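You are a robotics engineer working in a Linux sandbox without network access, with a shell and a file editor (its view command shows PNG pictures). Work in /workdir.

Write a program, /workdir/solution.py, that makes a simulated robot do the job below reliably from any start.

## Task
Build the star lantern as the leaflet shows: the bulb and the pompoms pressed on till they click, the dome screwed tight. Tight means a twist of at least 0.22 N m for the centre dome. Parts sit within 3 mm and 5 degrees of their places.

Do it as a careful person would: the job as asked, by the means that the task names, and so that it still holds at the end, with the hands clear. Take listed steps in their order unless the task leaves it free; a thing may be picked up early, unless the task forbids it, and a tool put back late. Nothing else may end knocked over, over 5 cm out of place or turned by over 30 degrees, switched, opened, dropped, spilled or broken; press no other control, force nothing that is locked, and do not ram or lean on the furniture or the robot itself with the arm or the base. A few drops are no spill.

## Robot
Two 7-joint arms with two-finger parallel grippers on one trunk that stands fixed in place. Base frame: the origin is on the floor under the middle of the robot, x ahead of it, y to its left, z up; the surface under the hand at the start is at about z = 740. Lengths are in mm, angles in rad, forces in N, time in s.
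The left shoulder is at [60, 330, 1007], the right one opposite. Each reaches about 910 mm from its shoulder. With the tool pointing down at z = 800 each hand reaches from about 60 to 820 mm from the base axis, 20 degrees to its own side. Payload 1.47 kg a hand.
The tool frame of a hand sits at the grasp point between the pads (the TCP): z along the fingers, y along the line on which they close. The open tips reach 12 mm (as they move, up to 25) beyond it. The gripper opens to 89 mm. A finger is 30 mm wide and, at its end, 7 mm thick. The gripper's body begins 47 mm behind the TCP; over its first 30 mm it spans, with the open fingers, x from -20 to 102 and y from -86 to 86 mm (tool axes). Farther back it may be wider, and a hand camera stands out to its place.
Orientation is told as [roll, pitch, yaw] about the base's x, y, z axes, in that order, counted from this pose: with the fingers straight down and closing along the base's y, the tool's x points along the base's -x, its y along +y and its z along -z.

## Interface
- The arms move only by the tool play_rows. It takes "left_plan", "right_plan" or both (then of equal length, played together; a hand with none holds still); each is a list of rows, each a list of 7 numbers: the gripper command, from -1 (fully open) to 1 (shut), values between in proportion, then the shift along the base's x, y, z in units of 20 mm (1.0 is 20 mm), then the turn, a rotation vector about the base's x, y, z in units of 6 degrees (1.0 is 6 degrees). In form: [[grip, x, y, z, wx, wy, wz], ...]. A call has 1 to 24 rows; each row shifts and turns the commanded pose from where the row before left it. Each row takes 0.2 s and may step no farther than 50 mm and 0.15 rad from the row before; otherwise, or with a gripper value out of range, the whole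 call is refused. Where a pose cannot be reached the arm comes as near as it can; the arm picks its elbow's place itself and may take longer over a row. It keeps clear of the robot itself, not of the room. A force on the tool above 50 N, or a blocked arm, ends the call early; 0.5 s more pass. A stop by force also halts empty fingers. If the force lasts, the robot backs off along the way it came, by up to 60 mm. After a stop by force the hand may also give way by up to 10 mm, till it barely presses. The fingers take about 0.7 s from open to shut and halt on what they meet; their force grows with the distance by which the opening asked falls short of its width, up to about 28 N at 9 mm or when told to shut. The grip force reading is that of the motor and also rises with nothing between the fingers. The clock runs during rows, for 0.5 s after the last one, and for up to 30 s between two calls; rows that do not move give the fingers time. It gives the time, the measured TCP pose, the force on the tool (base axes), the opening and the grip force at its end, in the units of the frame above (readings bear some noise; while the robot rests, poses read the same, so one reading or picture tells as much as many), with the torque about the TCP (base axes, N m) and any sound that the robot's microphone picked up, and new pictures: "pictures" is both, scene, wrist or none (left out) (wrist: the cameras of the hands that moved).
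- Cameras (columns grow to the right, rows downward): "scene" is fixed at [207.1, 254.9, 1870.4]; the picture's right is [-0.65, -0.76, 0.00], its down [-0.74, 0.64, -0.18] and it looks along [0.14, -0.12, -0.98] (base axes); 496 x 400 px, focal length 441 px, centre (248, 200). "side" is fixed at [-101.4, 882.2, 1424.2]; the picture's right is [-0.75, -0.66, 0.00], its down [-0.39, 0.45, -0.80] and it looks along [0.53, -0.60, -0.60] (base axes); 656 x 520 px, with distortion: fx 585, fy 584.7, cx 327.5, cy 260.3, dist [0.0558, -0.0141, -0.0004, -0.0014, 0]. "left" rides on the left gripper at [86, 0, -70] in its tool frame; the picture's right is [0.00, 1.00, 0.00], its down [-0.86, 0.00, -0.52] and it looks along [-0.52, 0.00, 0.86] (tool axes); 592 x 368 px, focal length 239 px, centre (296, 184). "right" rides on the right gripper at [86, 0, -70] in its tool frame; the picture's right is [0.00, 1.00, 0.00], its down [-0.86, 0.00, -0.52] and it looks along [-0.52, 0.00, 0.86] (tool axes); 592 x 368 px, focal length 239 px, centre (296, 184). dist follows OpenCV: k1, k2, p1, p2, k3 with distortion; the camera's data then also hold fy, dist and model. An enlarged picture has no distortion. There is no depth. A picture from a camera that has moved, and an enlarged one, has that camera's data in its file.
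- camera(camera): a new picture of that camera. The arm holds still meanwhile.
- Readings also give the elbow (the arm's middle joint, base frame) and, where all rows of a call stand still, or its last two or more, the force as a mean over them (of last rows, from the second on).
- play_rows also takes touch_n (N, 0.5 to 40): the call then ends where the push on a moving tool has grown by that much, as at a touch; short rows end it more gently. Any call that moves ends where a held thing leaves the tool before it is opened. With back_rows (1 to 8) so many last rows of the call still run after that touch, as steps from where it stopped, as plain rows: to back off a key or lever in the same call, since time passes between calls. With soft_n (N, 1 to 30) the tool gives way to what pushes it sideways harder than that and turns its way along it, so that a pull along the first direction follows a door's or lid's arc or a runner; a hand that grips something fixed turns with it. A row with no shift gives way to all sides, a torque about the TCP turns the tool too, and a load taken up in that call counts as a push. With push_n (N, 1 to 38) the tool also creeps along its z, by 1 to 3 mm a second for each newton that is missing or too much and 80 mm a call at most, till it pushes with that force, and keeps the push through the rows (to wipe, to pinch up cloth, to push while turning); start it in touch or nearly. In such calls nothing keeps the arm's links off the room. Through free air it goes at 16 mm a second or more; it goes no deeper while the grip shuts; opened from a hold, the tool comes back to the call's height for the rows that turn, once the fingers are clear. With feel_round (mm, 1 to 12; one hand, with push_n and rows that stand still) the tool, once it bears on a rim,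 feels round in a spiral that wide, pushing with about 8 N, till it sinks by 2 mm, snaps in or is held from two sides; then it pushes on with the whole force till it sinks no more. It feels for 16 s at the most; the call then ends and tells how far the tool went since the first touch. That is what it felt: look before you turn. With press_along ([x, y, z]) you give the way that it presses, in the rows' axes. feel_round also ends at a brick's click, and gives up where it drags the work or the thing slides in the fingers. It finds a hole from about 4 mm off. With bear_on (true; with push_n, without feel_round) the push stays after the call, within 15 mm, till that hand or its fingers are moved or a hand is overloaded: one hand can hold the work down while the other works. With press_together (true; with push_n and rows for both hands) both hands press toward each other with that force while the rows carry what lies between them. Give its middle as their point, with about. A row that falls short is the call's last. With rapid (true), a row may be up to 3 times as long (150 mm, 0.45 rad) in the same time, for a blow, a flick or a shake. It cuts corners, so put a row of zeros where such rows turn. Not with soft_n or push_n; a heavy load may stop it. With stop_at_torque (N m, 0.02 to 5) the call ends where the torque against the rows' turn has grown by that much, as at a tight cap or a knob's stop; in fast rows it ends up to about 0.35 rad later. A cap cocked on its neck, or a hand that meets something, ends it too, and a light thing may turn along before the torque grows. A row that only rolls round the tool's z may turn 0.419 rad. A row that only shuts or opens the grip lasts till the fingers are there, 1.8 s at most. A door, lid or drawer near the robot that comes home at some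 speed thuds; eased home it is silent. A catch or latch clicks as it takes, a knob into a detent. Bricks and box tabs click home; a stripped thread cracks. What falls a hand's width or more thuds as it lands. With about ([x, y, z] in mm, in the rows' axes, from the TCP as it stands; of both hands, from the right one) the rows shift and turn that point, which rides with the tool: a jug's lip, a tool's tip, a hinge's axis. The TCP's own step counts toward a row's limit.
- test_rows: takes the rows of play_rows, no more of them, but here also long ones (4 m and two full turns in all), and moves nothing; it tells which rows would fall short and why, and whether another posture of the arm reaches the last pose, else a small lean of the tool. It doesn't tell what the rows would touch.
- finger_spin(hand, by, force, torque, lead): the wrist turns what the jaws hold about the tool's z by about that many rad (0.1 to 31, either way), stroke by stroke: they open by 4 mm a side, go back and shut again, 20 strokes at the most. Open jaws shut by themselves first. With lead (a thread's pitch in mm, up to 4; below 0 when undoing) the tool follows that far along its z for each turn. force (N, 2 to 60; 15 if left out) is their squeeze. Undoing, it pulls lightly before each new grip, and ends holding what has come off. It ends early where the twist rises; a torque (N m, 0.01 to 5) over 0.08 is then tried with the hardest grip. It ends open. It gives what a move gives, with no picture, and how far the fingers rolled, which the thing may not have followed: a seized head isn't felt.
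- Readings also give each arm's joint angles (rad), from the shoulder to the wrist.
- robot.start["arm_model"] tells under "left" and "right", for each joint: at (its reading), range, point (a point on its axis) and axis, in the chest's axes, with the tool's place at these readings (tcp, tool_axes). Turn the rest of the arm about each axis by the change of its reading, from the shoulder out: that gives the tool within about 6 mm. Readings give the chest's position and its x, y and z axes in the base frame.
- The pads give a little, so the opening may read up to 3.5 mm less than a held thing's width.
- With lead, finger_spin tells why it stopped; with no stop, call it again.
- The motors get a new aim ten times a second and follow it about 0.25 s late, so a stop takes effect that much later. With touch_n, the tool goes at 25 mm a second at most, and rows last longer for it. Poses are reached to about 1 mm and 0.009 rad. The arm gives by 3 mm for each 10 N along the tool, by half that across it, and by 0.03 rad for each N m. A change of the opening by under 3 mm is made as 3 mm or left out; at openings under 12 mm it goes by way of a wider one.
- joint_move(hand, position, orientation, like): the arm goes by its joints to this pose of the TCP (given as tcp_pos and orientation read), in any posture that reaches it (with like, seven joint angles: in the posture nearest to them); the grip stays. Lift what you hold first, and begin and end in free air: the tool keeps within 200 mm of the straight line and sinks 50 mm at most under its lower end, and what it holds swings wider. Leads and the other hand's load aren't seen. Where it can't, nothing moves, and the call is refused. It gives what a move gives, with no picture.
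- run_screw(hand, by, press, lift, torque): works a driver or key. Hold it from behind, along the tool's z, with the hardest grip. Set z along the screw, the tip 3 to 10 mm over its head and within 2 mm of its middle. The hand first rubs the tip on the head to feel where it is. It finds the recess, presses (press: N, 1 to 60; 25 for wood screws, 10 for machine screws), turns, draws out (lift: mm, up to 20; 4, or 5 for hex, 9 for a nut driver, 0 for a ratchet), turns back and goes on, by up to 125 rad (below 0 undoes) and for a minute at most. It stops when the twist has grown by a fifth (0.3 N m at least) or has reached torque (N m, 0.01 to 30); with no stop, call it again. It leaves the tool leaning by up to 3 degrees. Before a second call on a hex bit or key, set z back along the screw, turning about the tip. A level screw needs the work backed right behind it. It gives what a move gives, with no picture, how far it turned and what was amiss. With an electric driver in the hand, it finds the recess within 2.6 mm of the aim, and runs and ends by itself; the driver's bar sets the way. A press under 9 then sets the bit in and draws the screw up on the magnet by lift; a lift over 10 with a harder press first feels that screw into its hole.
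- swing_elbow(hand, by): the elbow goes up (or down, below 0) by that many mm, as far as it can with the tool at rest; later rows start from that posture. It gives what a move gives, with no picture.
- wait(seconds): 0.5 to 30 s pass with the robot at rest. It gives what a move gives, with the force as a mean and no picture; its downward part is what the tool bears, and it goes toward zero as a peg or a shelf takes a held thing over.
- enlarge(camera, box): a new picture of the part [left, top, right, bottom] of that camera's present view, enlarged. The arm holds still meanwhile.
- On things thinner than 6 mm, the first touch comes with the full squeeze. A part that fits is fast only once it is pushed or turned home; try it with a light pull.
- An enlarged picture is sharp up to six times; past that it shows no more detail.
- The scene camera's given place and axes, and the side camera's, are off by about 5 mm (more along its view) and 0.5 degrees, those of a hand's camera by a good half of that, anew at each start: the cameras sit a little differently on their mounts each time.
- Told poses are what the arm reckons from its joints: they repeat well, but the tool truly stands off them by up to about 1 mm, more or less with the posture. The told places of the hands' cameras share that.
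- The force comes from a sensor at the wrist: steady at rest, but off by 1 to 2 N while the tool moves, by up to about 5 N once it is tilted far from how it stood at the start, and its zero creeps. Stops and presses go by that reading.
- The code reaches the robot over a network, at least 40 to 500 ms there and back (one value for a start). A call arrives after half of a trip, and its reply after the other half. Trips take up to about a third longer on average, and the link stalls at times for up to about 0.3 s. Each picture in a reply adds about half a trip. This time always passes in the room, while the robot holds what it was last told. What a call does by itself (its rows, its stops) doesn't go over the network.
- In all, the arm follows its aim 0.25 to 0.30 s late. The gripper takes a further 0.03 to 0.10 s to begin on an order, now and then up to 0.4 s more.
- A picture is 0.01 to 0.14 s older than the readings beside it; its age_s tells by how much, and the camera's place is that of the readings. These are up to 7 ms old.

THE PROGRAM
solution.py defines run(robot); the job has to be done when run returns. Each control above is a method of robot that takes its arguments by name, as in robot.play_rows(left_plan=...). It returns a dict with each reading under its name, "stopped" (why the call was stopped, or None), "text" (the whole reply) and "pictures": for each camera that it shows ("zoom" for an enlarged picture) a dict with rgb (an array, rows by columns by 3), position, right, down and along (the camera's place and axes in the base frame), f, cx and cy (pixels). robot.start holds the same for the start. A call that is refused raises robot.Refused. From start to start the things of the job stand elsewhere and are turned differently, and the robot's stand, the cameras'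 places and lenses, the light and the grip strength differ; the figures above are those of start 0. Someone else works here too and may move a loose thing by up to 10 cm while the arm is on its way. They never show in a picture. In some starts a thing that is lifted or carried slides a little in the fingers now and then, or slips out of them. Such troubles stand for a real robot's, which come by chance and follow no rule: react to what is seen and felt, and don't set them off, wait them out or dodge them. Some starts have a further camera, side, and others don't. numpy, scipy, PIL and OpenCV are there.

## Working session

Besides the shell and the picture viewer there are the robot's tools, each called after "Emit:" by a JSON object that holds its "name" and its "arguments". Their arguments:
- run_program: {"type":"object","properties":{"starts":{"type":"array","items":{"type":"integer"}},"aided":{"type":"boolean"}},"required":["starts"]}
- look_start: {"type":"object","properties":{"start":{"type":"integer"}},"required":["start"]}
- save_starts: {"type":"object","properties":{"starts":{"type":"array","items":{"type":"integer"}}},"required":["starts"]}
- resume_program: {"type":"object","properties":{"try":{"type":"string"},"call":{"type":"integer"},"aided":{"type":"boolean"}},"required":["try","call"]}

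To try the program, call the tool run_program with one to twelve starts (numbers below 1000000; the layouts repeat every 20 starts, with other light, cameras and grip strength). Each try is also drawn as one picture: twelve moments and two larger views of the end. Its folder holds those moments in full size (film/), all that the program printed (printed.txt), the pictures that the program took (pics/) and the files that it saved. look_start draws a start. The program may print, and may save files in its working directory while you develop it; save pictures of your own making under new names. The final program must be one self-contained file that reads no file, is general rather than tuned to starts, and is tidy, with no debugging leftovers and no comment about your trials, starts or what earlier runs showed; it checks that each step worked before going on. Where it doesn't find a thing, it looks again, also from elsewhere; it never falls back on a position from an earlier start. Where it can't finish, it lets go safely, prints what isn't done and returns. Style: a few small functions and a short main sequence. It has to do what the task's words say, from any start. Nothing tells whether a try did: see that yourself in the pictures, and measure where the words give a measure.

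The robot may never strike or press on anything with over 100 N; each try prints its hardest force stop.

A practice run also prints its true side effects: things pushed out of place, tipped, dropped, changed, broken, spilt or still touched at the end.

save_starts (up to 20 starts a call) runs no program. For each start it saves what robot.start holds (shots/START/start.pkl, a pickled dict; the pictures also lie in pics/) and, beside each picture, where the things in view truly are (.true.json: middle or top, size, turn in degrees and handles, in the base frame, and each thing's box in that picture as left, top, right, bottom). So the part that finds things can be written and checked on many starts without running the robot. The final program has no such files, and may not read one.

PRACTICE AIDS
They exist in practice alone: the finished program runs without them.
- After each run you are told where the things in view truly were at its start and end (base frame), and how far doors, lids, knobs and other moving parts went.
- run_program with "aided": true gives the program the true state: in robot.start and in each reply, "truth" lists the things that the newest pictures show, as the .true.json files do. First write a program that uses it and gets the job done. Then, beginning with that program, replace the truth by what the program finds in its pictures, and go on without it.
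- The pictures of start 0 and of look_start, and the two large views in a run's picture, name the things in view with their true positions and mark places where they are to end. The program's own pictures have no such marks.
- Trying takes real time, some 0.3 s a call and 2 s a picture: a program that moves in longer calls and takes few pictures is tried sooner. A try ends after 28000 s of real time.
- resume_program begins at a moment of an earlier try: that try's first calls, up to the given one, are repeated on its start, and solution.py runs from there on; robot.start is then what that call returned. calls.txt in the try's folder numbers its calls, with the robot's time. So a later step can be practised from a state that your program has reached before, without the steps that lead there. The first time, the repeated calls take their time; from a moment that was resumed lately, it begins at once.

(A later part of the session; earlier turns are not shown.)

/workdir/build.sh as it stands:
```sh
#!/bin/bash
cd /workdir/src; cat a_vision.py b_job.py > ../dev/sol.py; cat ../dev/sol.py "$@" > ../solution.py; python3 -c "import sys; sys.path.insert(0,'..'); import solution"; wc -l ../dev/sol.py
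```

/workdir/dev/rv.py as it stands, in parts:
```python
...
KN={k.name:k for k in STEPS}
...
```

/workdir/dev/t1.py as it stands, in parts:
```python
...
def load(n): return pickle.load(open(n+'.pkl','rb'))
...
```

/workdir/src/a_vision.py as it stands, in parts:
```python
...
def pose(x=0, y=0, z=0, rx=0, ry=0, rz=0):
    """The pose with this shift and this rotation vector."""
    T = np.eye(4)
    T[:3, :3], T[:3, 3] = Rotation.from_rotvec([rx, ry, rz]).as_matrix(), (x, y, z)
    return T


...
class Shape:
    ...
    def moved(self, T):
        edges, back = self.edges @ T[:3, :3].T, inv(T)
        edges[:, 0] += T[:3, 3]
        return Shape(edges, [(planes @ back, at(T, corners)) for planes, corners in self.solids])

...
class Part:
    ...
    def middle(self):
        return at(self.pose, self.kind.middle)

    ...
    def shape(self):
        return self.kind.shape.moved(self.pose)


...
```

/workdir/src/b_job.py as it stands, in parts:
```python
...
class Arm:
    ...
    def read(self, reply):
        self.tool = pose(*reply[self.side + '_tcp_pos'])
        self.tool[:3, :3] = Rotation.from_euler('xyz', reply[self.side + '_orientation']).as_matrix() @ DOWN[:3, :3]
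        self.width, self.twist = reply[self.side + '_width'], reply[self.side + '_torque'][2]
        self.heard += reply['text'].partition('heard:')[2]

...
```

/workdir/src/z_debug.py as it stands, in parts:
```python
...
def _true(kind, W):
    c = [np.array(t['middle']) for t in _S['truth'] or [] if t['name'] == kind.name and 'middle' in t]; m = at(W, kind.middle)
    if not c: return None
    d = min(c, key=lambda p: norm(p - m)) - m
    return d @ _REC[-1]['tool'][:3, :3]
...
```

```bash
cd /workdir; ls dev runs shots; cat dev/rv.py; cat dev/t1.py; cat dev/errs.py; cat tmp/mont.py
```

```text
dev:
ba.py
ba1.py
ba2.py
errs.py
fing.py
fing2.py
geo.py
rv.py
sol.py
t1.py
t2.py
t3.py
tri.py

runs:
002_start0
003_start0
004_start0
005_start0
006_start0
007_start0
008_start0
009_start0
010_start1
010_start2
010_start3
010_start4
010_start5
010_start6
011_start3
011_start5
012_start0
013_start0
014_start0

shots:
0
1
10
11
12
13
14
15
16
17
18
19
2
3
4
5
6
7
8
9
from t1 import *
KN={k.name:k for k in STEPS}
def rundir(r): return glob.glob(f'/workdir/runs/{r}*')[0] if '_start' not in r else f'/workdir/runs/{r}'
def recs(r):
    d=rundir(r); R=pickle.load(open(d+'/rec.pkl','rb'))['rec']
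    for x in R: x['dir']=d
    return R
def view_of(x):
    pic=dict(x['pic']); pic['rgb']=cv2.imread(f"{x['dir']}/v{x['n']:03d}.png")[:,:,::-1]
    if x['mount'] is None: return View(pic,campose(pic),Shape())
    return View(pic,x['tool']@x['mount'],Shape(solids=fingers(x['width']).moved(x['tool']).solids))
def lantern(x): return sum((KN[n].shape.moved(T) for n,T in x['fitted']),FRAME)
def label(im,t): cv2.putText(im,t,(8,30),0,.9,(0,0,0),5); cv2.putText(im,t,(8,30),0,.9,(0,255,255),2); return im
def show(x,gamma=.7):
    v=view_of(x); items=[]
    for by,name,T,q in x['fits']:
        if name=='fingers': continue
        if name=='frame': items.append((lantern(x),T,(255,255,0)))
        elif by=='see_hold': items.append((KN[name].shape.moved(x['cur'][2]),T))
        elif by=='find_parts': items.append((KN[name].shape.moved(pose(*-KN[name].middle[:2])),T,(255,0,255) if q>.6 else (0,0,255)))
        else: items.append((KN[name].shape,T))
    return label(draw(v,items,gamma=gamma),f"{x['n']} "+' '.join(f'{n[:2]}{q:.2f}' for b,n,T,q in x['fits']))
if __name__=='__main__':
    R={x['n']:x for x in recs(sys.argv[1])}; ns=[int(a) for a in sys.argv[2:]]
    sheet([show(R[n]) for n in ns],cols=2 if len(ns)<7 else 3,sc=.7 if len(ns)<7 else .52)
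import sys,time,pickle,glob
from sol import *
np.set_printoptions(precision=2,suppress=True,linewidth=160)
def load(n): return pickle.load(open(n+'.pkl','rb'))
def campose(pic):
    T=np.eye(4); R=np.c_[pic['right'],pic['down'],pic['along']]; T[:3,:3]=Rotation.from_matrix(R).as_matrix(); T[:3,3]=pic['position']; return T
def v6(T): return np.r_[T[:3,3],np.degrees(turn_of(T))]
def draw(view,items,k=2,gamma=1):
    im=cv2.resize((255*(view.rgb[:,:,::-1]/255.)**gamma).astype(np.uint8),None,fx=k,fy=k,interpolation=cv2.INTER_CUBIC)
    for sh,T,*c in items:
        p,_,_=view.outline(sh,T)
        for u,v in (view.pixels(p)+.5)*k-.5:
            if abs(u)<5000 and abs(v)<5000: cv2.circle(im,(int(round(u*16)),int(round(v*16))),20,c[0] if c else (255,0,255),-1,cv2.LINE_AA,4)
    return im
def sheet(ims,name='/workdir/tmp/m.png',cols=2,sc=.7):
    ims=[cv2.resize(i,(int(1184*sc),int(736*sc)),interpolation=cv2.INTER_AREA) for i in ims]
    while len(ims)%cols: ims.append(ims[0]*0)
    cv2.imwrite(name,np.vstack([np.hstack(ims[i:i+cols]) for i in range(0,len(ims),cols)]))
FX=pose(1.11,.95,5.0,.006,-.0017,-.0002)
if __name__=='__main__':
    print([len(k.shape.edges) for k in STEPS],len(FRAME.edges))
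    ims=[]
    for n in ('g89_0','g60_0','g30_0'):
        pic=load('../runs/012_start0/'+n); T=np.eye(4); T[:3,:3]=pic['rot']; T[:3,3]=pic['tcp']
        C=campose(pic); v=View(pic,C,Shape()); sh=fingers(pic['w']).moved(inv(C)@T); sh.solids=[]
        t=time.time(); X=v.search(sh,C,(8,8,12,0,0,0),1); X,q=v.refine(sh,X,(3,3,3,.005,.005,.005),1.5)
        print(v6(inv(X)@C),q,time.time()-t); im=draw(v,[(sh,X)],gamma=.5)
        g=np.stack(np.meshgrid(np.arange(0,592,6),np.arange(0,368,6)),-1).reshape(-1,2); v2=View(pic,C@FX,Shape())
        h=fingers(pic['w']).moved(T).hides(v2.ground(g,740),v2.camera[:3,3])
        for u,w in g[h]: cv2.circle(im,(int(u*2),int(w*2)),1,(0,255,255),-1)
        ims.append(im)
    print(v6(FX))
    pic=load('../runs/004_start0/f90_60_z0'); v=View(pic,campose(pic)@FX,Shape())
    t=time.time(); X=v.search(FRAME,pose(450,300,740,rz=.5),(150,150,0,0,0,pi/5),5); print(v6(X),time.time()-t)
    X,q=v.fit(FRAME,X,(5,5,0,0,0,.06)); print(v6(X),q,time.time()-t); ims.append(draw(v,[(FRAME,X)]))
    sheet(ims)
import re,sys,glob,numpy as np
np.set_printoptions(precision=1,suppress=True,linewidth=160)
L=[l for r in sys.argv[1:] for f in glob.glob(f'/workdir/runs/{r}*/log.txt') for l in open(f) if ' go l' in l]
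E=np.array([[float(x) for x in re.search(r'err \[(.*?)\]',l).group(1).split()] for l in L]); P=np.array([[float(x) for x in re.search(r'at \[(.*?)\]',l).group(1).split()] for l in L])
ok=np.array(['push_n' not in l and 'stopped' not in l for l in L]); A=P-E[:,:3]; d=np.diff(A,axis=0); lat=np.hypot(d[:,0],d[:,1]); dz=abs(d[:,2]); o=ok[1:]&ok[:-1]
for i in np.flatnonzero((lat<8)&(dz<8)&o): print(L[i+1][:6],'cmd',d[i],'err',E[i,:3],'->',E[i+1,:3],'change',(E[i+1]-E[i])[:3])
for l,e in list(zip(L,E))[20:50]: print(l[:6],l.split('at ')[1][:30],e)
import sys,cv2,numpy as np
out=sys.argv[1]; cols=int(sys.argv[2]); sc=float(sys.argv[3]); fs=sys.argv[4:]
ims=[cv2.imread(f) for f in fs]
ims=[cv2.resize(i,None,fx=sc,fy=sc,interpolation=cv2.INTER_AREA if sc<1 else cv2.INTER_CUBIC) for i in ims]
h=max(i.shape[0] for i in ims); w=max(i.shape[1] for i in ims)
rows=(len(ims)+cols-1)//cols
M=np.zeros((rows*h,cols*w,3),np.uint8)
for k,i in enumerate(ims):
    r,c=divmod(k,cols); M[r*h:r*h+i.shape[0],c*w:c*w+i.shape[1]]=i
    cv2.putText(M,'/'.join(fs[k].split('/')[-3:]).replace('/pics','')[-34:],(c*w+3,r*h+14),0,0.45,(255,0,255),1)
cv2.imwrite(out,M)
```

```bash
cd /workdir; python3 - <<'E'
import re
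s=open('src/z_debug.py').read()
s=s.replace("np.array(t['middle']) for t in _S['truth'] or [] if t['name'] == kind.name and 'middle' in t","np.array(t['centre']) for t in _S['truth'] or [] if t['name'] == kind.name and 'centre' in t")
open('src/z_debug.py','w').write(s)
s=open('dev/rv.py').read()
s=s.replace("""        elif by=='see_hold': items.append((KN[name].shape.moved(x['cur'][2]),T))
        elif by=='find_parts': items.append((KN[name].shape.moved(pose(*-KN[name].middle[:2])),T,(255,0,255) if q>.6 else (0,0,255)))
""","""        elif by=='find_parts': items.append((KN[name].shape,T,(255,0,255) if q>.6 else (0,0,255)))
""")
open('dev/rv.py','w').write(s)
E
./build.sh z_debug.py; python3 -c "
import pickle
r=pickle.load(open('runs/014_start0/rec.pkl','rb'))
for t in r['truth']: print(t)
"; cat dev/t3.py
```

```text
786 ../dev/sol.py
{'name': 'lantern frame', 'centre': [506.0, 221.0, 768.0], 'size': [272.0, 259.0, 56.0], 'yaw': -92.0, 'tilt': 0, 'foot_top_z': [740.0, 796.0]}
{'name': 'star point', 'centre': [574.0, 219.0, 758.0], 'size': [69.0, 56.0, 26.0], 'yaw': -2.0, 'tilt': 0, 'foot_top_z': [745.0, 771.0]}
{'name': 'ring arc', 'centre': [362.0, -42.0, 752.0], 'size': [33.0, 140.0, 16.0], 'yaw': -5.0, 'tilt': 1, 'foot_top_z': [744.0, 760.0]}
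{'name': 'star point', 'centre': [520.0, 150.0, 758.0], 'size': [69.0, 56.0, 26.0], 'yaw': -74.0, 'tilt': 0, 'foot_top_z': [745.0, 771.0]}
{'name': 'ring arc', 'centre': [418.0, -46.0, 752.0], 'size': [33.0, 140.0, 16.0], 'yaw': -5.0, 'tilt': 1, 'foot_top_z': [744.0, 760.0]}
{'name': 'star point', 'centre': [436.0, 179.0, 758.0], 'size': [69.0, 56.0, 26.0], 'yaw': -146.0, 'tilt': 0, 'foot_top_z': [745.0, 771.0]}
{'name': 'ring arc', 'centre': [474.0, -50.0, 752.0], 'size': [33.0, 140.0, 16.0], 'yaw': -5.0, 'tilt': 1, 'foot_top_z': [744.0, 760.0]}
{'name': 'star point', 'centre': [524.0, 293.0, 758.0], 'size': [69.0, 56.0, 26.0], 'yaw': 70.0, 'tilt': 0, 'foot_top_z': [745.0, 771.0]}
{'name': 'ring arc', 'centre': [529.0, -55.0, 752.0], 'size': [33.0, 140.0, 16.0], 'yaw': -5.0, 'tilt': 1, 'foot_top_z': [744.0, 760.0]}
{'name': 'star point', 'centre': [439.0, 268.0, 758.0], 'size': [69.0, 56.0, 26.0], 'yaw': 142.0, 'tilt': 0, 'foot_top_z': [745.0, 771.0]}
{'name': 'ring arc', 'centre': [585.0, -59.0, 752.0], 'size': [33.0, 140.0, 16.0], 'yaw': -5.0, 'tilt': 1, 'foot_top_z': [744.0, 760.0]}
{'name': 'halo disc', 'centre': [499.0, 221.0, 778.0], 'size': [96.0, 96.0, 14.0], 'yaw': -94.0, 'tilt': 0, 'foot_top_z': [771.0, 785.0]}
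{'name': 'pompom', 'centre': [349.0, -169.0, 756.0], 'size': [25.0, 25.0, 24.0], 'yaw': -95.0, 'tilt': 0, 'foot_top_z': [744.0, 768.0]}
{'name': 'pompom', 'centre': [407.0, -174.0, 756.0], 'size': [25.0, 25.0, 24.0], 'yaw': -95.0, 'tilt': 0, 'foot_top_z': [744.0, 768.0]}
{'name': 'pompom', 'centre': [465.0, -178.0, 756.0], 'size': [25.0, 25.0, 24.0], 'yaw': -95.0, 'tilt': 0, 'foot_top_z': [744.0, 768.0]}
{'name': 'pompom', 'centre': [522.0, -183.0, 756.0], 'size': [25.0, 25.0, 24.0], 'yaw': -95.0, 'tilt': 0, 'foot_top_z': [744.0, 768.0]}
from t1 import *
def bead(a,b,r):
    z=unit(b-a); x=unit(np.cross(z,[.1,.2,1.])); T=np.eye(4); T[:3]=np.c_[x,np.cross(z,x),z,a]
    n=np.arange(8)*pi/4; L=norm(b-a); c=circle(r,n)
    nr=np.stack([ring(circle(1,n-pi/8),0),ring(circle(1,n+pi/8),0)],1)
    return wire(ring(c,0),ring(c,L),nr).moved(T)
def pt(w=28,l=69,h=17.5,px=4.4,ph=26.4,r=.5,s=.5,dz=0,r2=.4):
    base=wedge(0,l,w); top=ring(base,h); peak=np.array([px,0,ph])
    sh=wire(ring(base,0),top)+loop(ring(base,0))+solid(ring(base,0),top,peak)
    up=np.array([0,0,dz])
    for a,b in zip(top,np.roll(top,1,0)): sh+=bead(a+up,b+up,r)+bead(a+up,peak+up,r)
    for c in top[:2]:
        f=np.array([c,top[2],peak]); f=f.mean(0)+s*(f-f.mean(0))+[0,0,.3]
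        for a,b in zip(f,np.roll(f,1,0)): sh+=bead(a,b,r2)
    return sh
if __name__=='__main__':
    from scipy.optimize import minimize
    ns=['003_start0/pt_top_z90','003_start0/pt_side_z80','004_start0/bulb_a_z1']
    V=[]
    for n in ns:
        pic=load('../runs/'+n); V.append(View(pic,campose(pic)@FX,Shape()))
    names=['w','l','h','px','ph','r','s','r2']; p=dict(w=28,l=69,h=17.5,px=4.4,ph=26.4,r=.5,s=.5,r2=.4)
    Ts=[pose(423.3,528.3,744,rz=radians(7))]*3
    def sc(p,Ts):
        sh=pt(**p); o=[v.refine(sh,T,(1,1,0,0,0,.02),.6) for v,T in zip(V,Ts)]; return np.mean([q for T,q in o]),[T for T,q in o]
    Ts=[v.fit(pt(**p),T,(3,3,0,0,0,.03),.5)[0] for v,T in zip(V,Ts)]
    best,Ts=sc(p,Ts)
    for st in (1,.5,.5,.25,.25,.12):
        for k in names:
            for d in (1,-1):
                for _ in range(4):
                    q=dict(p); q[k]+=d*st*{'s':.04,'r':.15,'r2':.15}.get(k,.6); s,T2=sc(q,Ts)
                    if s>best: best,p,Ts=s,q,T2
                    else: break
        print(round(best,3),{k:round(v,2) for k,v in p.items()})
    print([v6(T) for T in Ts])
    sheet([draw(v,[(pt(**p),T)]) for v,T in list(zip(V,Ts))[1:]],sc=.75)
```

View /workdir/start0/pics/000_side.png

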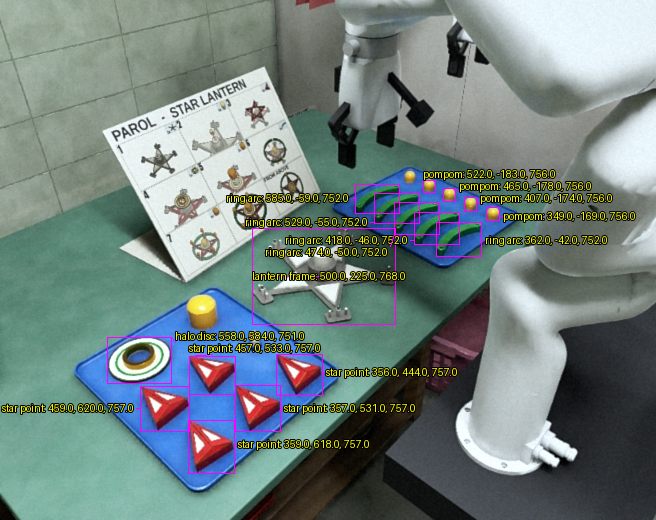

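Emit:
{"name": "run_program", "arguments": {"starts": [0,7], "aided": true}}

```text
start 0: the program ran to its end; ended at 1119 s after 490 calls; force stops 0; side effects: none; picture: runs/015_start0/film.png
truly, at the start (base frame, mm): lantern frame middle [500.0, 225.0, 768.0], turned -89.0 degrees; star point middle [359.0, 618.0, 757.0], turned -9.0 degrees; ring arc middle [362.0, -42.0, 752.0], turned -5.0 degrees; star point middle [357.0, 531.0, 757.0], turned -5.0 degrees; ring arc middle [418.0, -46.0, 752.0], turned -5.0 degrees; star point middle [356.0, 444.0, 757.0], turned -1.0 degrees; ring arc middle [474.0, -50.0, 752.0], turned -5.0 degrees; star point middle [459.0, 620.0, 757.0], turned 3.0 degrees; ring arc middle [529.0, -55.0, 752.0], turned -5.0 degrees; star point middle [457.0, 533.0, 757.0], turned 7.0 degrees; ring arc middle [585.0, -59.0, 752.0], turned -5.0 degrees; halo disc middle [558.0, 584.0, 751.0], turned -91.0 degrees; pompom middle [349.0, -169.0, 756.0], turned -95.0 degrees; pompom middle [407.0, -174.0, 756.0], turned -95.0 degrees; pompom middle [465.0, -178.0, 756.0], turned -95.0 degrees; pompom middle [522.0, -183.0, 756.0], turned -95.0 degrees
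truly, at the end (base frame, mm): lantern frame middle [435.0, 220.0, 768.0], turned -89.0 degrees; star point middle [503.0, 220.0, 758.0], turned 0.0 degrees; ring arc middle [362.0, -42.0, 752.0], turned -5.0 degrees; star point middle [451.0, 148.0, 758.0], turned -71.0 degrees; ring arc middle [418.0, -46.0, 752.0], turned -5.0 degrees; star point middle [366.0, 175.0, 758.0], turned -144.0 degrees; ring arc middle [474.0, -50.0, 752.0], turned -5.0 degrees; star point middle [450.0, 291.0, 758.0], turned 73.0 degrees; ring arc middle [529.0, -55.0, 752.0], turned -5.0 degrees; star point middle [366.0, 264.0, 758.0], turned 145.0 degrees; ring arc middle [587.0, -63.0, 752.0], turned -4.0 degrees; halo disc middle [427.0, 220.0, 778.0], turned -91.0 degrees; pompom middle [349.0, -169.0, 756.0], turned -95.0 degrees; pompom middle [407.0, -174.0, 756.0], turned -95.0 degrees; pompom middle [465.0, -178.0, 756.0], turned -95.0 degrees; pompom middle [522.0, -183.0, 756.0], turned -95.0 degrees
the bulb is not where it was
the bulb is not where it was
the bulb needs a new grip
the bulb is not where it was
the star point slipped out
the dome is not where it was
the dome needs a new grip
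the ring arc needs a new grip
the ring arc needs a new grip
the ring arc needs a new grip
the ring arc needs a new grip
the fingers met something on their way to the pompom
the fingers met something on their way to the pompom
the pompom is out of reach
the fingers met something on their way to the pompom

start 7: the program ran to its end; ended at 732 s after 298 calls; force stops 0; side effects: none; picture: runs/015_start7/film.png
truly, at the start (base frame, mm): lantern frame middle [420.0, 231.0, 768.0], turned -91.0 degrees; star point middle [317.0, 617.0, 757.0], turned 0.0 degrees; ring arc middle [314.0, -51.0, 752.0], turned -2.0 degrees; star point middle [330.0, 531.0, 757.0], turned 4.0 degrees; ring arc middle [370.0, -52.0, 752.0], turned -2.0 degrees; star point middle [342.0, 445.0, 757.0], turned 8.0 degrees; ring arc middle [426.0, -54.0, 752.0], turned -2.0 degrees; star point middle [416.0, 634.0, 757.0], turned 12.0 degrees; ring arc middle [482.0, -55.0, 752.0], turned -2.0 degrees; star point middle [428.0, 548.0, 757.0], turned 16.0 degrees; ring arc middle [538.0, -57.0, 752.0], turned -2.0 degrees; halo disc middle [519.0, 614.0, 751.0], turned -82.0 degrees; pompom middle [308.0, -179.0, 756.0], turned -92.0 degrees; pompom middle [366.0, -180.0, 756.0], turned -92.0 degrees; pompom middle [424.0, -182.0, 756.0], turned -92.0 degrees; pompom middle [482.0, -183.0, 756.0], turned -92.0 degrees
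truly, at the end (base frame, mm): lantern frame middle [428.0, 230.0, 768.0], turned -93.0 degrees; star point middle [496.0, 226.0, 758.0], turned -3.0 degrees; ring arc middle [314.0, -51.0, 752.0], turned -2.0 degrees; star point middle [440.0, 157.0, 758.0], turned -75.0 degrees; ring arc middle [370.0, -52.0, 752.0], turned -2.0 degrees; star point middle [358.0, 188.0, 758.0], turned -147.0 degrees; ring arc middle [426.0, -54.0, 752.0], turned -2.0 degrees; star point middle [447.0, 300.0, 758.0], turned 69.0 degrees; ring arc middle [482.0, -55.0, 752.0], turned -2.0 degrees; star point middle [361.0, 277.0, 758.0], turned 141.0 degrees; ring arc middle [534.0, -15.0, 756.0], turned 21.0 degrees; halo disc middle [421.0, 230.0, 778.0], turned -85.0 degrees; pompom middle [308.0, -179.0, 756.0], turned -92.0 degrees; pompom middle [366.0, -180.0, 756.0], turned -92.0 degrees; pompom middle [424.0, -182.0, 756.0], turned -92.0 degrees; pompom middle [482.0, -183.0, 756.0], turned -92.0 degrees
the ring arc needs a new grip
the ring arc needs a new grip
the ring arc is not where it was
the ring arc is not where it was
the fingers met something on their way to the pompom
the fingers met something on their way to the pompom
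the fingers met something on their way to the pompom
the fingers met something on their way to the pompom
```

```bash
cd /workdir; grep -v ' go ' runs/015_start0/log.txt | cut -c1-230 | head -150
```

```text
[4]   picture overview
[4]   fit _ref fingers [ 0.56  0.08 -0.25 -0.01 -0.    0.01] q 0.98
[6]   picture overview
[6]   fit _ref frame [-0.11  0.37  0.    0.   -0.    0.13] q 0.67
[6]   fit _ref bulb [ 0.21 -0.01  0.   -0.   -0.    0.  ] q 0.73
[6]   fit _ref bulb [ 1.23 -1.12  0.   -0.    0.   -0.  ] q 0.59
[6]   fit _ref bulb [-0.73  2.43  0.   -0.    0.   -0.  ] q 0.28
[6]   fit _ref bulb [-1.15 -0.21 -0.    0.   -0.   -0.  ] q 0.13
[6]   fit _ref bulb [-1.51 -1.33 -0.    0.    0.   -0.  ] q 0.14
[6]   fit _ref bulb [-0.62 -0.01 -0.   -0.   -0.   -0.  ] q 0.14
[6]   fit _ref bulb [-0.51 -0.34 -0.   -0.   -0.   -0.  ] q 0.03
[6]   fit _ref star point [ 0.12 -0.11 -0.    0.    0.   -0.67] q 0.24
[6]   fit _ref star point [-1.72  0.78 -0.    0.   -0.   -0.63] q 0.37
[6]   fit _ref halo disc [-1.14 -0.59  0.    0.   -0.    0.  ] q 0.2
[6]   fit _ref halo disc [ 0.24 -0.56 -0.   -0.    0.   -0.  ] q 0.23
[6]   fit _ref dome [-0.7   0.18  0.   -0.   -0.    0.  ] q 0.85
[6]   fit _ref dome [-0.    1.29 -0.   -0.   -0.    0.  ] q 0.31
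[6]   fit _ref dome [-0.58 -0.06 -0.   -0.    0.   -0.  ] q 0.22
[6]   fit _ref dome [-0.39 -0.24 -0.   -0.   -0.   -0.  ] q 0.55
[6]   fit _ref ring arc [ 0.09  0.79 -0.    0.   -0.    0.41] q 0.54
[6]   fit _ref ring arc [-0.16 -0.73 -0.    0.   -0.   -0.83] q 0.58
[6]   fit _ref ring arc [ 0.51  0.93 -0.    0.   -0.    1.11] q 0.56
[6]   fit _ref ring arc [-0.53 -0.76 -0.    0.   -0.   -0.86] q 0.56
[6]   fit _ref ring arc [-0.47 -1.29 -0.    0.   -0.   -0.74] q 0.57
[6]   fit _ref pompom [ 1.38 -2.54  0.   -0.    0.   -0.  ] q 0.91
[6]   fit _ref pompom [ 0.06  0.22  0.   -0.    0.   -0.  ] q 0.56
[6]   fit _ref pompom [ 0.7  -0.94  0.    0.   -0.   -0.  ] q 0.47
[6]   fit _ref pompom [ 0.96  0.49 -0.    0.    0.   -0.  ] q 0.41
[10]   picture overview
[10]   fit _ref fingers [ 0.3   0.16  0.09 -0.   -0.    0.  ] q 0.97
[12]   picture overview
[12]   fit _ref bulb [ 2.13  0.02  0.   -0.   -0.    0.  ] q 0.68
[12]   fit _ref bulb [ 0.27  0.79  0.   -0.   -0.   -0.  ] q 0.6
[12]   fit _ref bulb [ 0.65  1.38  0.   -0.   -0.   -0.  ] q 0.31
[12]   fit _ref bulb [ 1.95  0.25  0.   -0.    0.    0.  ] q 0.02
[12]   fit _ref bulb [ 1.41 -0.31  0.   -0.    0.    0.  ] q 0.06
[12]   fit _ref bulb [-2.84 -2.31 -0.    0.   -0.   -0.  ] q 0.02
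[12]   fit _ref bulb [0. 0. 0. 0. 0. 0.] q 0.0
[12]   fit _ref bulb [-0.44 -0.31 -0.   -0.   -0.   -0.  ] q 0.34
[12]   fit _ref bulb [ 1.35  2.81  0.    0.   -0.   -0.  ] q 0.12
[12]   fit _ref bulb [-1.56  0.34 -0.    0.   -0.    0.  ] q 0.22
[12]   fit _ref star point [ 1.66 -0.58 -0.    0.    0.    1.54] q 0.39
[12]   fit _ref halo disc [ 0.93 -0.51 -0.    0.   -0.    0.  ] q 0.28
[12]   fit _ref halo disc [ 1.35 -0.91 -0.    0.    0.   -0.  ] q 0.19
[12]   fit _ref dome [-1.54 -0.87  0.    0.    0.    0.  ] q 0.18
[12]   fit _ref dome [ 0.85  0.4   0.    0.    0.   -0.  ] q 0.21
[12]   fit _ref dome [-1.02 -3.52 -0.    0.   -0.    0.  ] q 0.17
[12]   fit _ref dome [-0.55  0.19  0.   -0.    0.   -0.  ] q 0.17
[12]   fit _ref dome [-0.57  0.45  0.   -0.    0.    0.  ] q 0.24
[12]   fit _ref dome [ 0.39  1.43 -0.    0.    0.    0.  ] q 0.48
[12]   fit _ref dome [ 3.31  1.57  0.    0.    0.   -0.  ] q 0.33
[12]   fit _ref ring arc [ 0.12  0.67 -0.    0.   -0.   -0.22] q 0.63
[12]   fit _ref ring arc [-0.34 -1.55 -0.   -0.   -0.   -0.82] q 0.57
[12]   fit _ref ring arc [ 0.03 -0.31  0.    0.   -0.   -0.44] q 0.59
[12]   fit _ref ring arc [-0.16  0.69 -0.   -0.   -0.    1.04] q 0.56
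[12]   fit _ref ring arc [ 0.39 -0.66 -0.   -0.   -0.   -0.74] q 0.57
[12]   fit _ref pompom [-0.44  0.08 -0.    0.   -0.    0.  ] q 0.84
[12]   fit _ref pompom [ 0.31 -0.94 -0.   -0.   -0.   -0.  ] q 0.71
[12]   fit _ref pompom [-0.51 -0.28 -0.   -0.   -0.   -0.  ] q 0.88
[12]   fit _ref pompom [ 0.08  0.32 -0.   -0.   -0.    0.  ] q 0.85
[12]   fit _ref pompom [-0.69 -0.14 -0.   -0.   -0.    0.  ] q 0.9
[12]   fit _ref pompom [-0.89 -2.17  0.    0.    0.   -0.  ] q 0.48
[12]   fit _ref pompom [ 1.04  0.42 -0.    0.    0.    0.  ] q 0.38
[16]   picture overview
[16]   fit _ref bulb [-0.99  0.74 -0.    0.    0.    0.  ] q 0.7
[16]   fit _ref bulb [-0.63  0.6  -0.   -0.   -0.    0.  ] q 0.38
[16]   fit _ref bulb [ 0.49 -0.49 -0.    0.   -0.    0.  ] q 0.38
[16]   fit _ref bulb [ 1.34 -0.01  0.   -0.    0.   -0.  ] q 0.08
[16]   fit _ref bulb [-0.07  0.3  -0.    0.   -0.   -0.  ] q 0.33
[16]   fit _ref bulb [ 0.89  1.76 -0.   -0.    0.   -0.  ] q 0.44
[16]   fit _ref bulb [-1.38  0.44 -0.   -0.   -0.   -0.  ] q 0.39
[16]   fit _ref bulb [ 0.6  -0.02  0.   -0.   -0.    0.  ] q 0.02
[16]   fit _ref bulb [ 1.13  0.19 -0.   -0.   -0.    0.  ] q 0.38
[16]   fit _ref bulb [ 1.37  0.65 -0.    0.    0.   -0.  ] q 0.36
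[16]   fit _ref bulb [-0.75  0.11  0.   -0.   -0.    0.  ] q 0.02
[16]   fit _ref bulb [-0.92 -0.12  0.   -0.   -0.    0.  ] q 0.43
[16]   fit _ref bulb [ 2.13  3.1   0.   -0.    0.   -0.  ] q 0.28
[16]   fit _ref star point [ 0.49 -0.25 -0.   -0.   -0.   -0.7 ] q 0.58
[16]   fit _ref star point [-0.18  0.3   0.   -0.   -0.    0.43] q 0.64
[16]   fit _ref star point [ 0.14 -0.47 -0.   -0.   -0.   -0.23] q 0.53
[16]   fit _ref star point [-0.46 -0.35 -0.   -0.   -0.    1.3 ] q 0.61
[16]   fit _ref star point [ 0.03  0.22 -0.   -0.   -0.   -0.01] q 0.62
[16]   fit _ref halo disc [-0.83 -1.02  0.    0.   -0.   -0.  ] q 0.2
[16]   fit _ref halo disc [ 1.05  1.05 -0.    0.   -0.    0.  ] q 0.22
[16]   fit _ref halo disc [ 0.1  -0.18  0.    0.   -0.   -0.  ] q 0.74
[16]   fit _ref dome [ 0.3  0.2 -0.   0.  -0.  -0. ] q 0.87
[16]   fit _ref dome [ 1.14  0.68  0.   -0.   -0.    0.  ] q 0.76
[16]   fit _ref dome [ 0.27  1.11 -0.    0.   -0.   -0.  ] q 0.48
[16]   fit _ref dome [-0.07 -1.14 -0.   -0.   -0.    0.  ] q 0.25
[16]   fit _ref dome [-0.53 -0.68 -0.   -0.   -0.   -0.  ] q 0.38
[16]   fit _ref dome [-0.37  0.9  -0.    0.   -0.   -0.  ] q 0.33
[16]   fit _ref dome [ 2.   -2.06  0.   -0.    0.    0.  ] q 0.51
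[16]   fit _ref pompom [-0.99 -0.1  -0.    0.   -0.    0.  ] q 0.61
[16]   fit _ref pompom [ 1.14 -1.64 -0.   -0.    0.   -0.  ] q 0.44
[16]   fit _ref pompom [ 0.7   0.83  0.   -0.   -0.    0.  ] q 0.49
[16]   fit _ref pompom [ 0.14  1.4   0.    0.   -0.   -0.  ] q 0.56
[16]   fit _ref pompom [-0.75 -0.19 -0.    0.   -0.   -0.  ] q 0.4
[16] SURVEY [('dome', 560, 458, 767), ('halo ', 561, 584, 751), ('bulb', 446, 442, 760), ('star ', 360, 531, 758), ('star ', 460, 533, 758), ('star ', 461, 619, 758), ('pompo', 735, 930, 752), ('star ', 358, 444, 758), ('pompo', 7
[16] PLAN bulb left [718.89 256.66 756.35] -> seat [ 0.    0.   63.35] t 36.4
[18]   picture pick
[18]   fit _ref bulb [ 0.14  0.54 -0.   -0.   -0.    0.  ] q 0.26
[18] SETBACK the bulb is not where it was
[23]   picture overview
[23]   fit _ref frame [-0.35  0.27  0.    0.    0.    0.01] q 0.64
[23]   fit _ref bulb [ 1.22  0.23  0.   -0.   -0.    0.  ] q 0.59
[23]   fit _ref bulb [ 0.32 -0.37 -0.    0.   -0.    0.  ] q 0.68
[23]   fit _ref bulb [ 0.38  0.27  0.   -0.   -0.    0.  ] q 0.23
[23]   fit _ref bulb [-0.84 -0.29  0.   -0.    0.   -0.  ] q 0.22
[23]   fit _ref bulb [-0.19  0.98  0.   -0.    0.   -0.  ] q 0.19
[23]   fit _ref bulb [-2.46  0.16 -0.   -0.    0.   -0.  ] q 0.27
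[23]   fit _ref star point [-0.4   0.11 -0.   -0.    0.    0.15] q 0.37
[23]   fit _ref star point [ 0.9  -0.46 -0.    0.   -0.   -1.49] q 0.25
[23]   fit _ref star point [ 0.51 -1.18 -0.    0.   -0.   -3.97] q 0.26
[23]   fit _ref halo disc [-0.14 -0.72  0.    0.   -0.   -0.  ] q 0.22
[23]   fit _ref dome [ 1.2  -0.12 -0.    0.   -0.   -0.  ] q 0.36
[23]   fit _ref dome [-0.22  0.07 -0.   -0.   -0.    0.  ] q 0.33
[23]   fit _ref dome [-0.52 -0.34  0.   -0.   -0.   -0.  ] q 0.76
[23]   fit _ref dome [ 0.09  0.18 -0.    0.   -0.    0.  ] q 0.35
[23]   fit _ref dome [-0.2   0.14 -0.    0.   -0.    0.  ] q 0.36
[23]   fit _ref ring arc [ 0.52 -0.69 -0.   -0.    0.   -0.01] q 0.52
[23]   fit _ref ring arc [-0.12 -0.32 -0.   -0.    0.   -0.31] q 0.5
[23]   fit _ref ring arc [ 0.21  0.13 -0.   -0.    0.    0.85] q 0.49
[23]   fit _ref ring arc [ 0.13 -0.44 -0.    0.    0.   -0.85] q 0.47
[23]   fit _ref ring arc [-0.49  0.2   0.    0.    0.   -0.76] q 0.22
[23]   fit _ref ring arc [-0.61  0.27 -0.    0.   -0.    0.39] q 0.24
[23]   fit _ref pompom [ 0.34 -0.6  -0.   -0.   -0.    0.  ] q 0.48
[23]   fit _ref pompom [-0.28  0.4  -0.    0.   -0.   -0.  ] q 0.38
[23]   fit _ref pompom [-0.08  3.64  0.    0.   -0.    0.  ] q 0.6
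[23]   fit _ref pompom [ 0.18  0.19 -0.    0.    0.   -0.  ] q 0.54
[23]   fit _ref pompom [ 0.4   0.12 -0.    0.   -0.    0.  ] q 0.49
[23]   fit _ref pompom [-1.   -0.96 -0.    0.    0.   -0.  ] q 0.43
[23]   fit _ref pompom [ 0.58  0.32  0.   -0.    0.   -0.  ] q 0.47
[23]   fit _ref pompom [ 0.8  -1.35 -0.   -0.   -0.    0.  ] q 0.53
[23]   fit _ref pompom [-0.72  0.3   0.   -0.   -0.    0.  ] q 0.57
[23]   fit _ref pompom [ 0.04  0.37  0.   -0.    0.    0.  ] q 0.57
[23]   fit _ref pompom [ 0.14  0.19  0.    0.    0.   -0.  ] q 0.5
[26]   picture overview
[26]   fit _ref bulb [-1.84 -0.94  0.    0.   -0.    0.  ] q 0.11
[26]   fit _ref bulb [0. 0. 0. 0. 0. 0.] q 0
[26]   fit _ref bulb [0. 0. 0. 0. 0. 0.] q 0
[26]   fit _ref bulb [-0.61  0.31 -0.   -0.    0.    0.  ] q 0.02
[26]   fit _ref bulb [0. 0. 0. 0. 0. 0.] q 0.0
[26]   fit _ref bulb [ 1.12  0.47 -0.    0.   -0.    0.  ] q 0.21
[26]   fit _ref bulb [ 0.46  1.29 -0.    0.    0.   -0.  ] q 0.02
[26]   fit _ref bulb [0. 0. 0. 0. 0. 0.] q 0.0
[26]   fit _ref halo disc [-0.5  0.6 -0.   0.  -0.   0. ] q 0.2
[26]   fit _ref dome [-1.54  0.36 -0.   -0.    0.    0.  ] q 0.3
[26]   fit _ref dome [-1.06 -0.28 -0.    0.   -0.   -0.  ] q 0.3
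[26]   fit _ref dome [-0.55 -0.24  0.    0.    0.   -0.  ] q 0.37
[26]   fit _ref dome [-2.14 -0.46 -0.    0.    0.    0.  ] q 0.31
```

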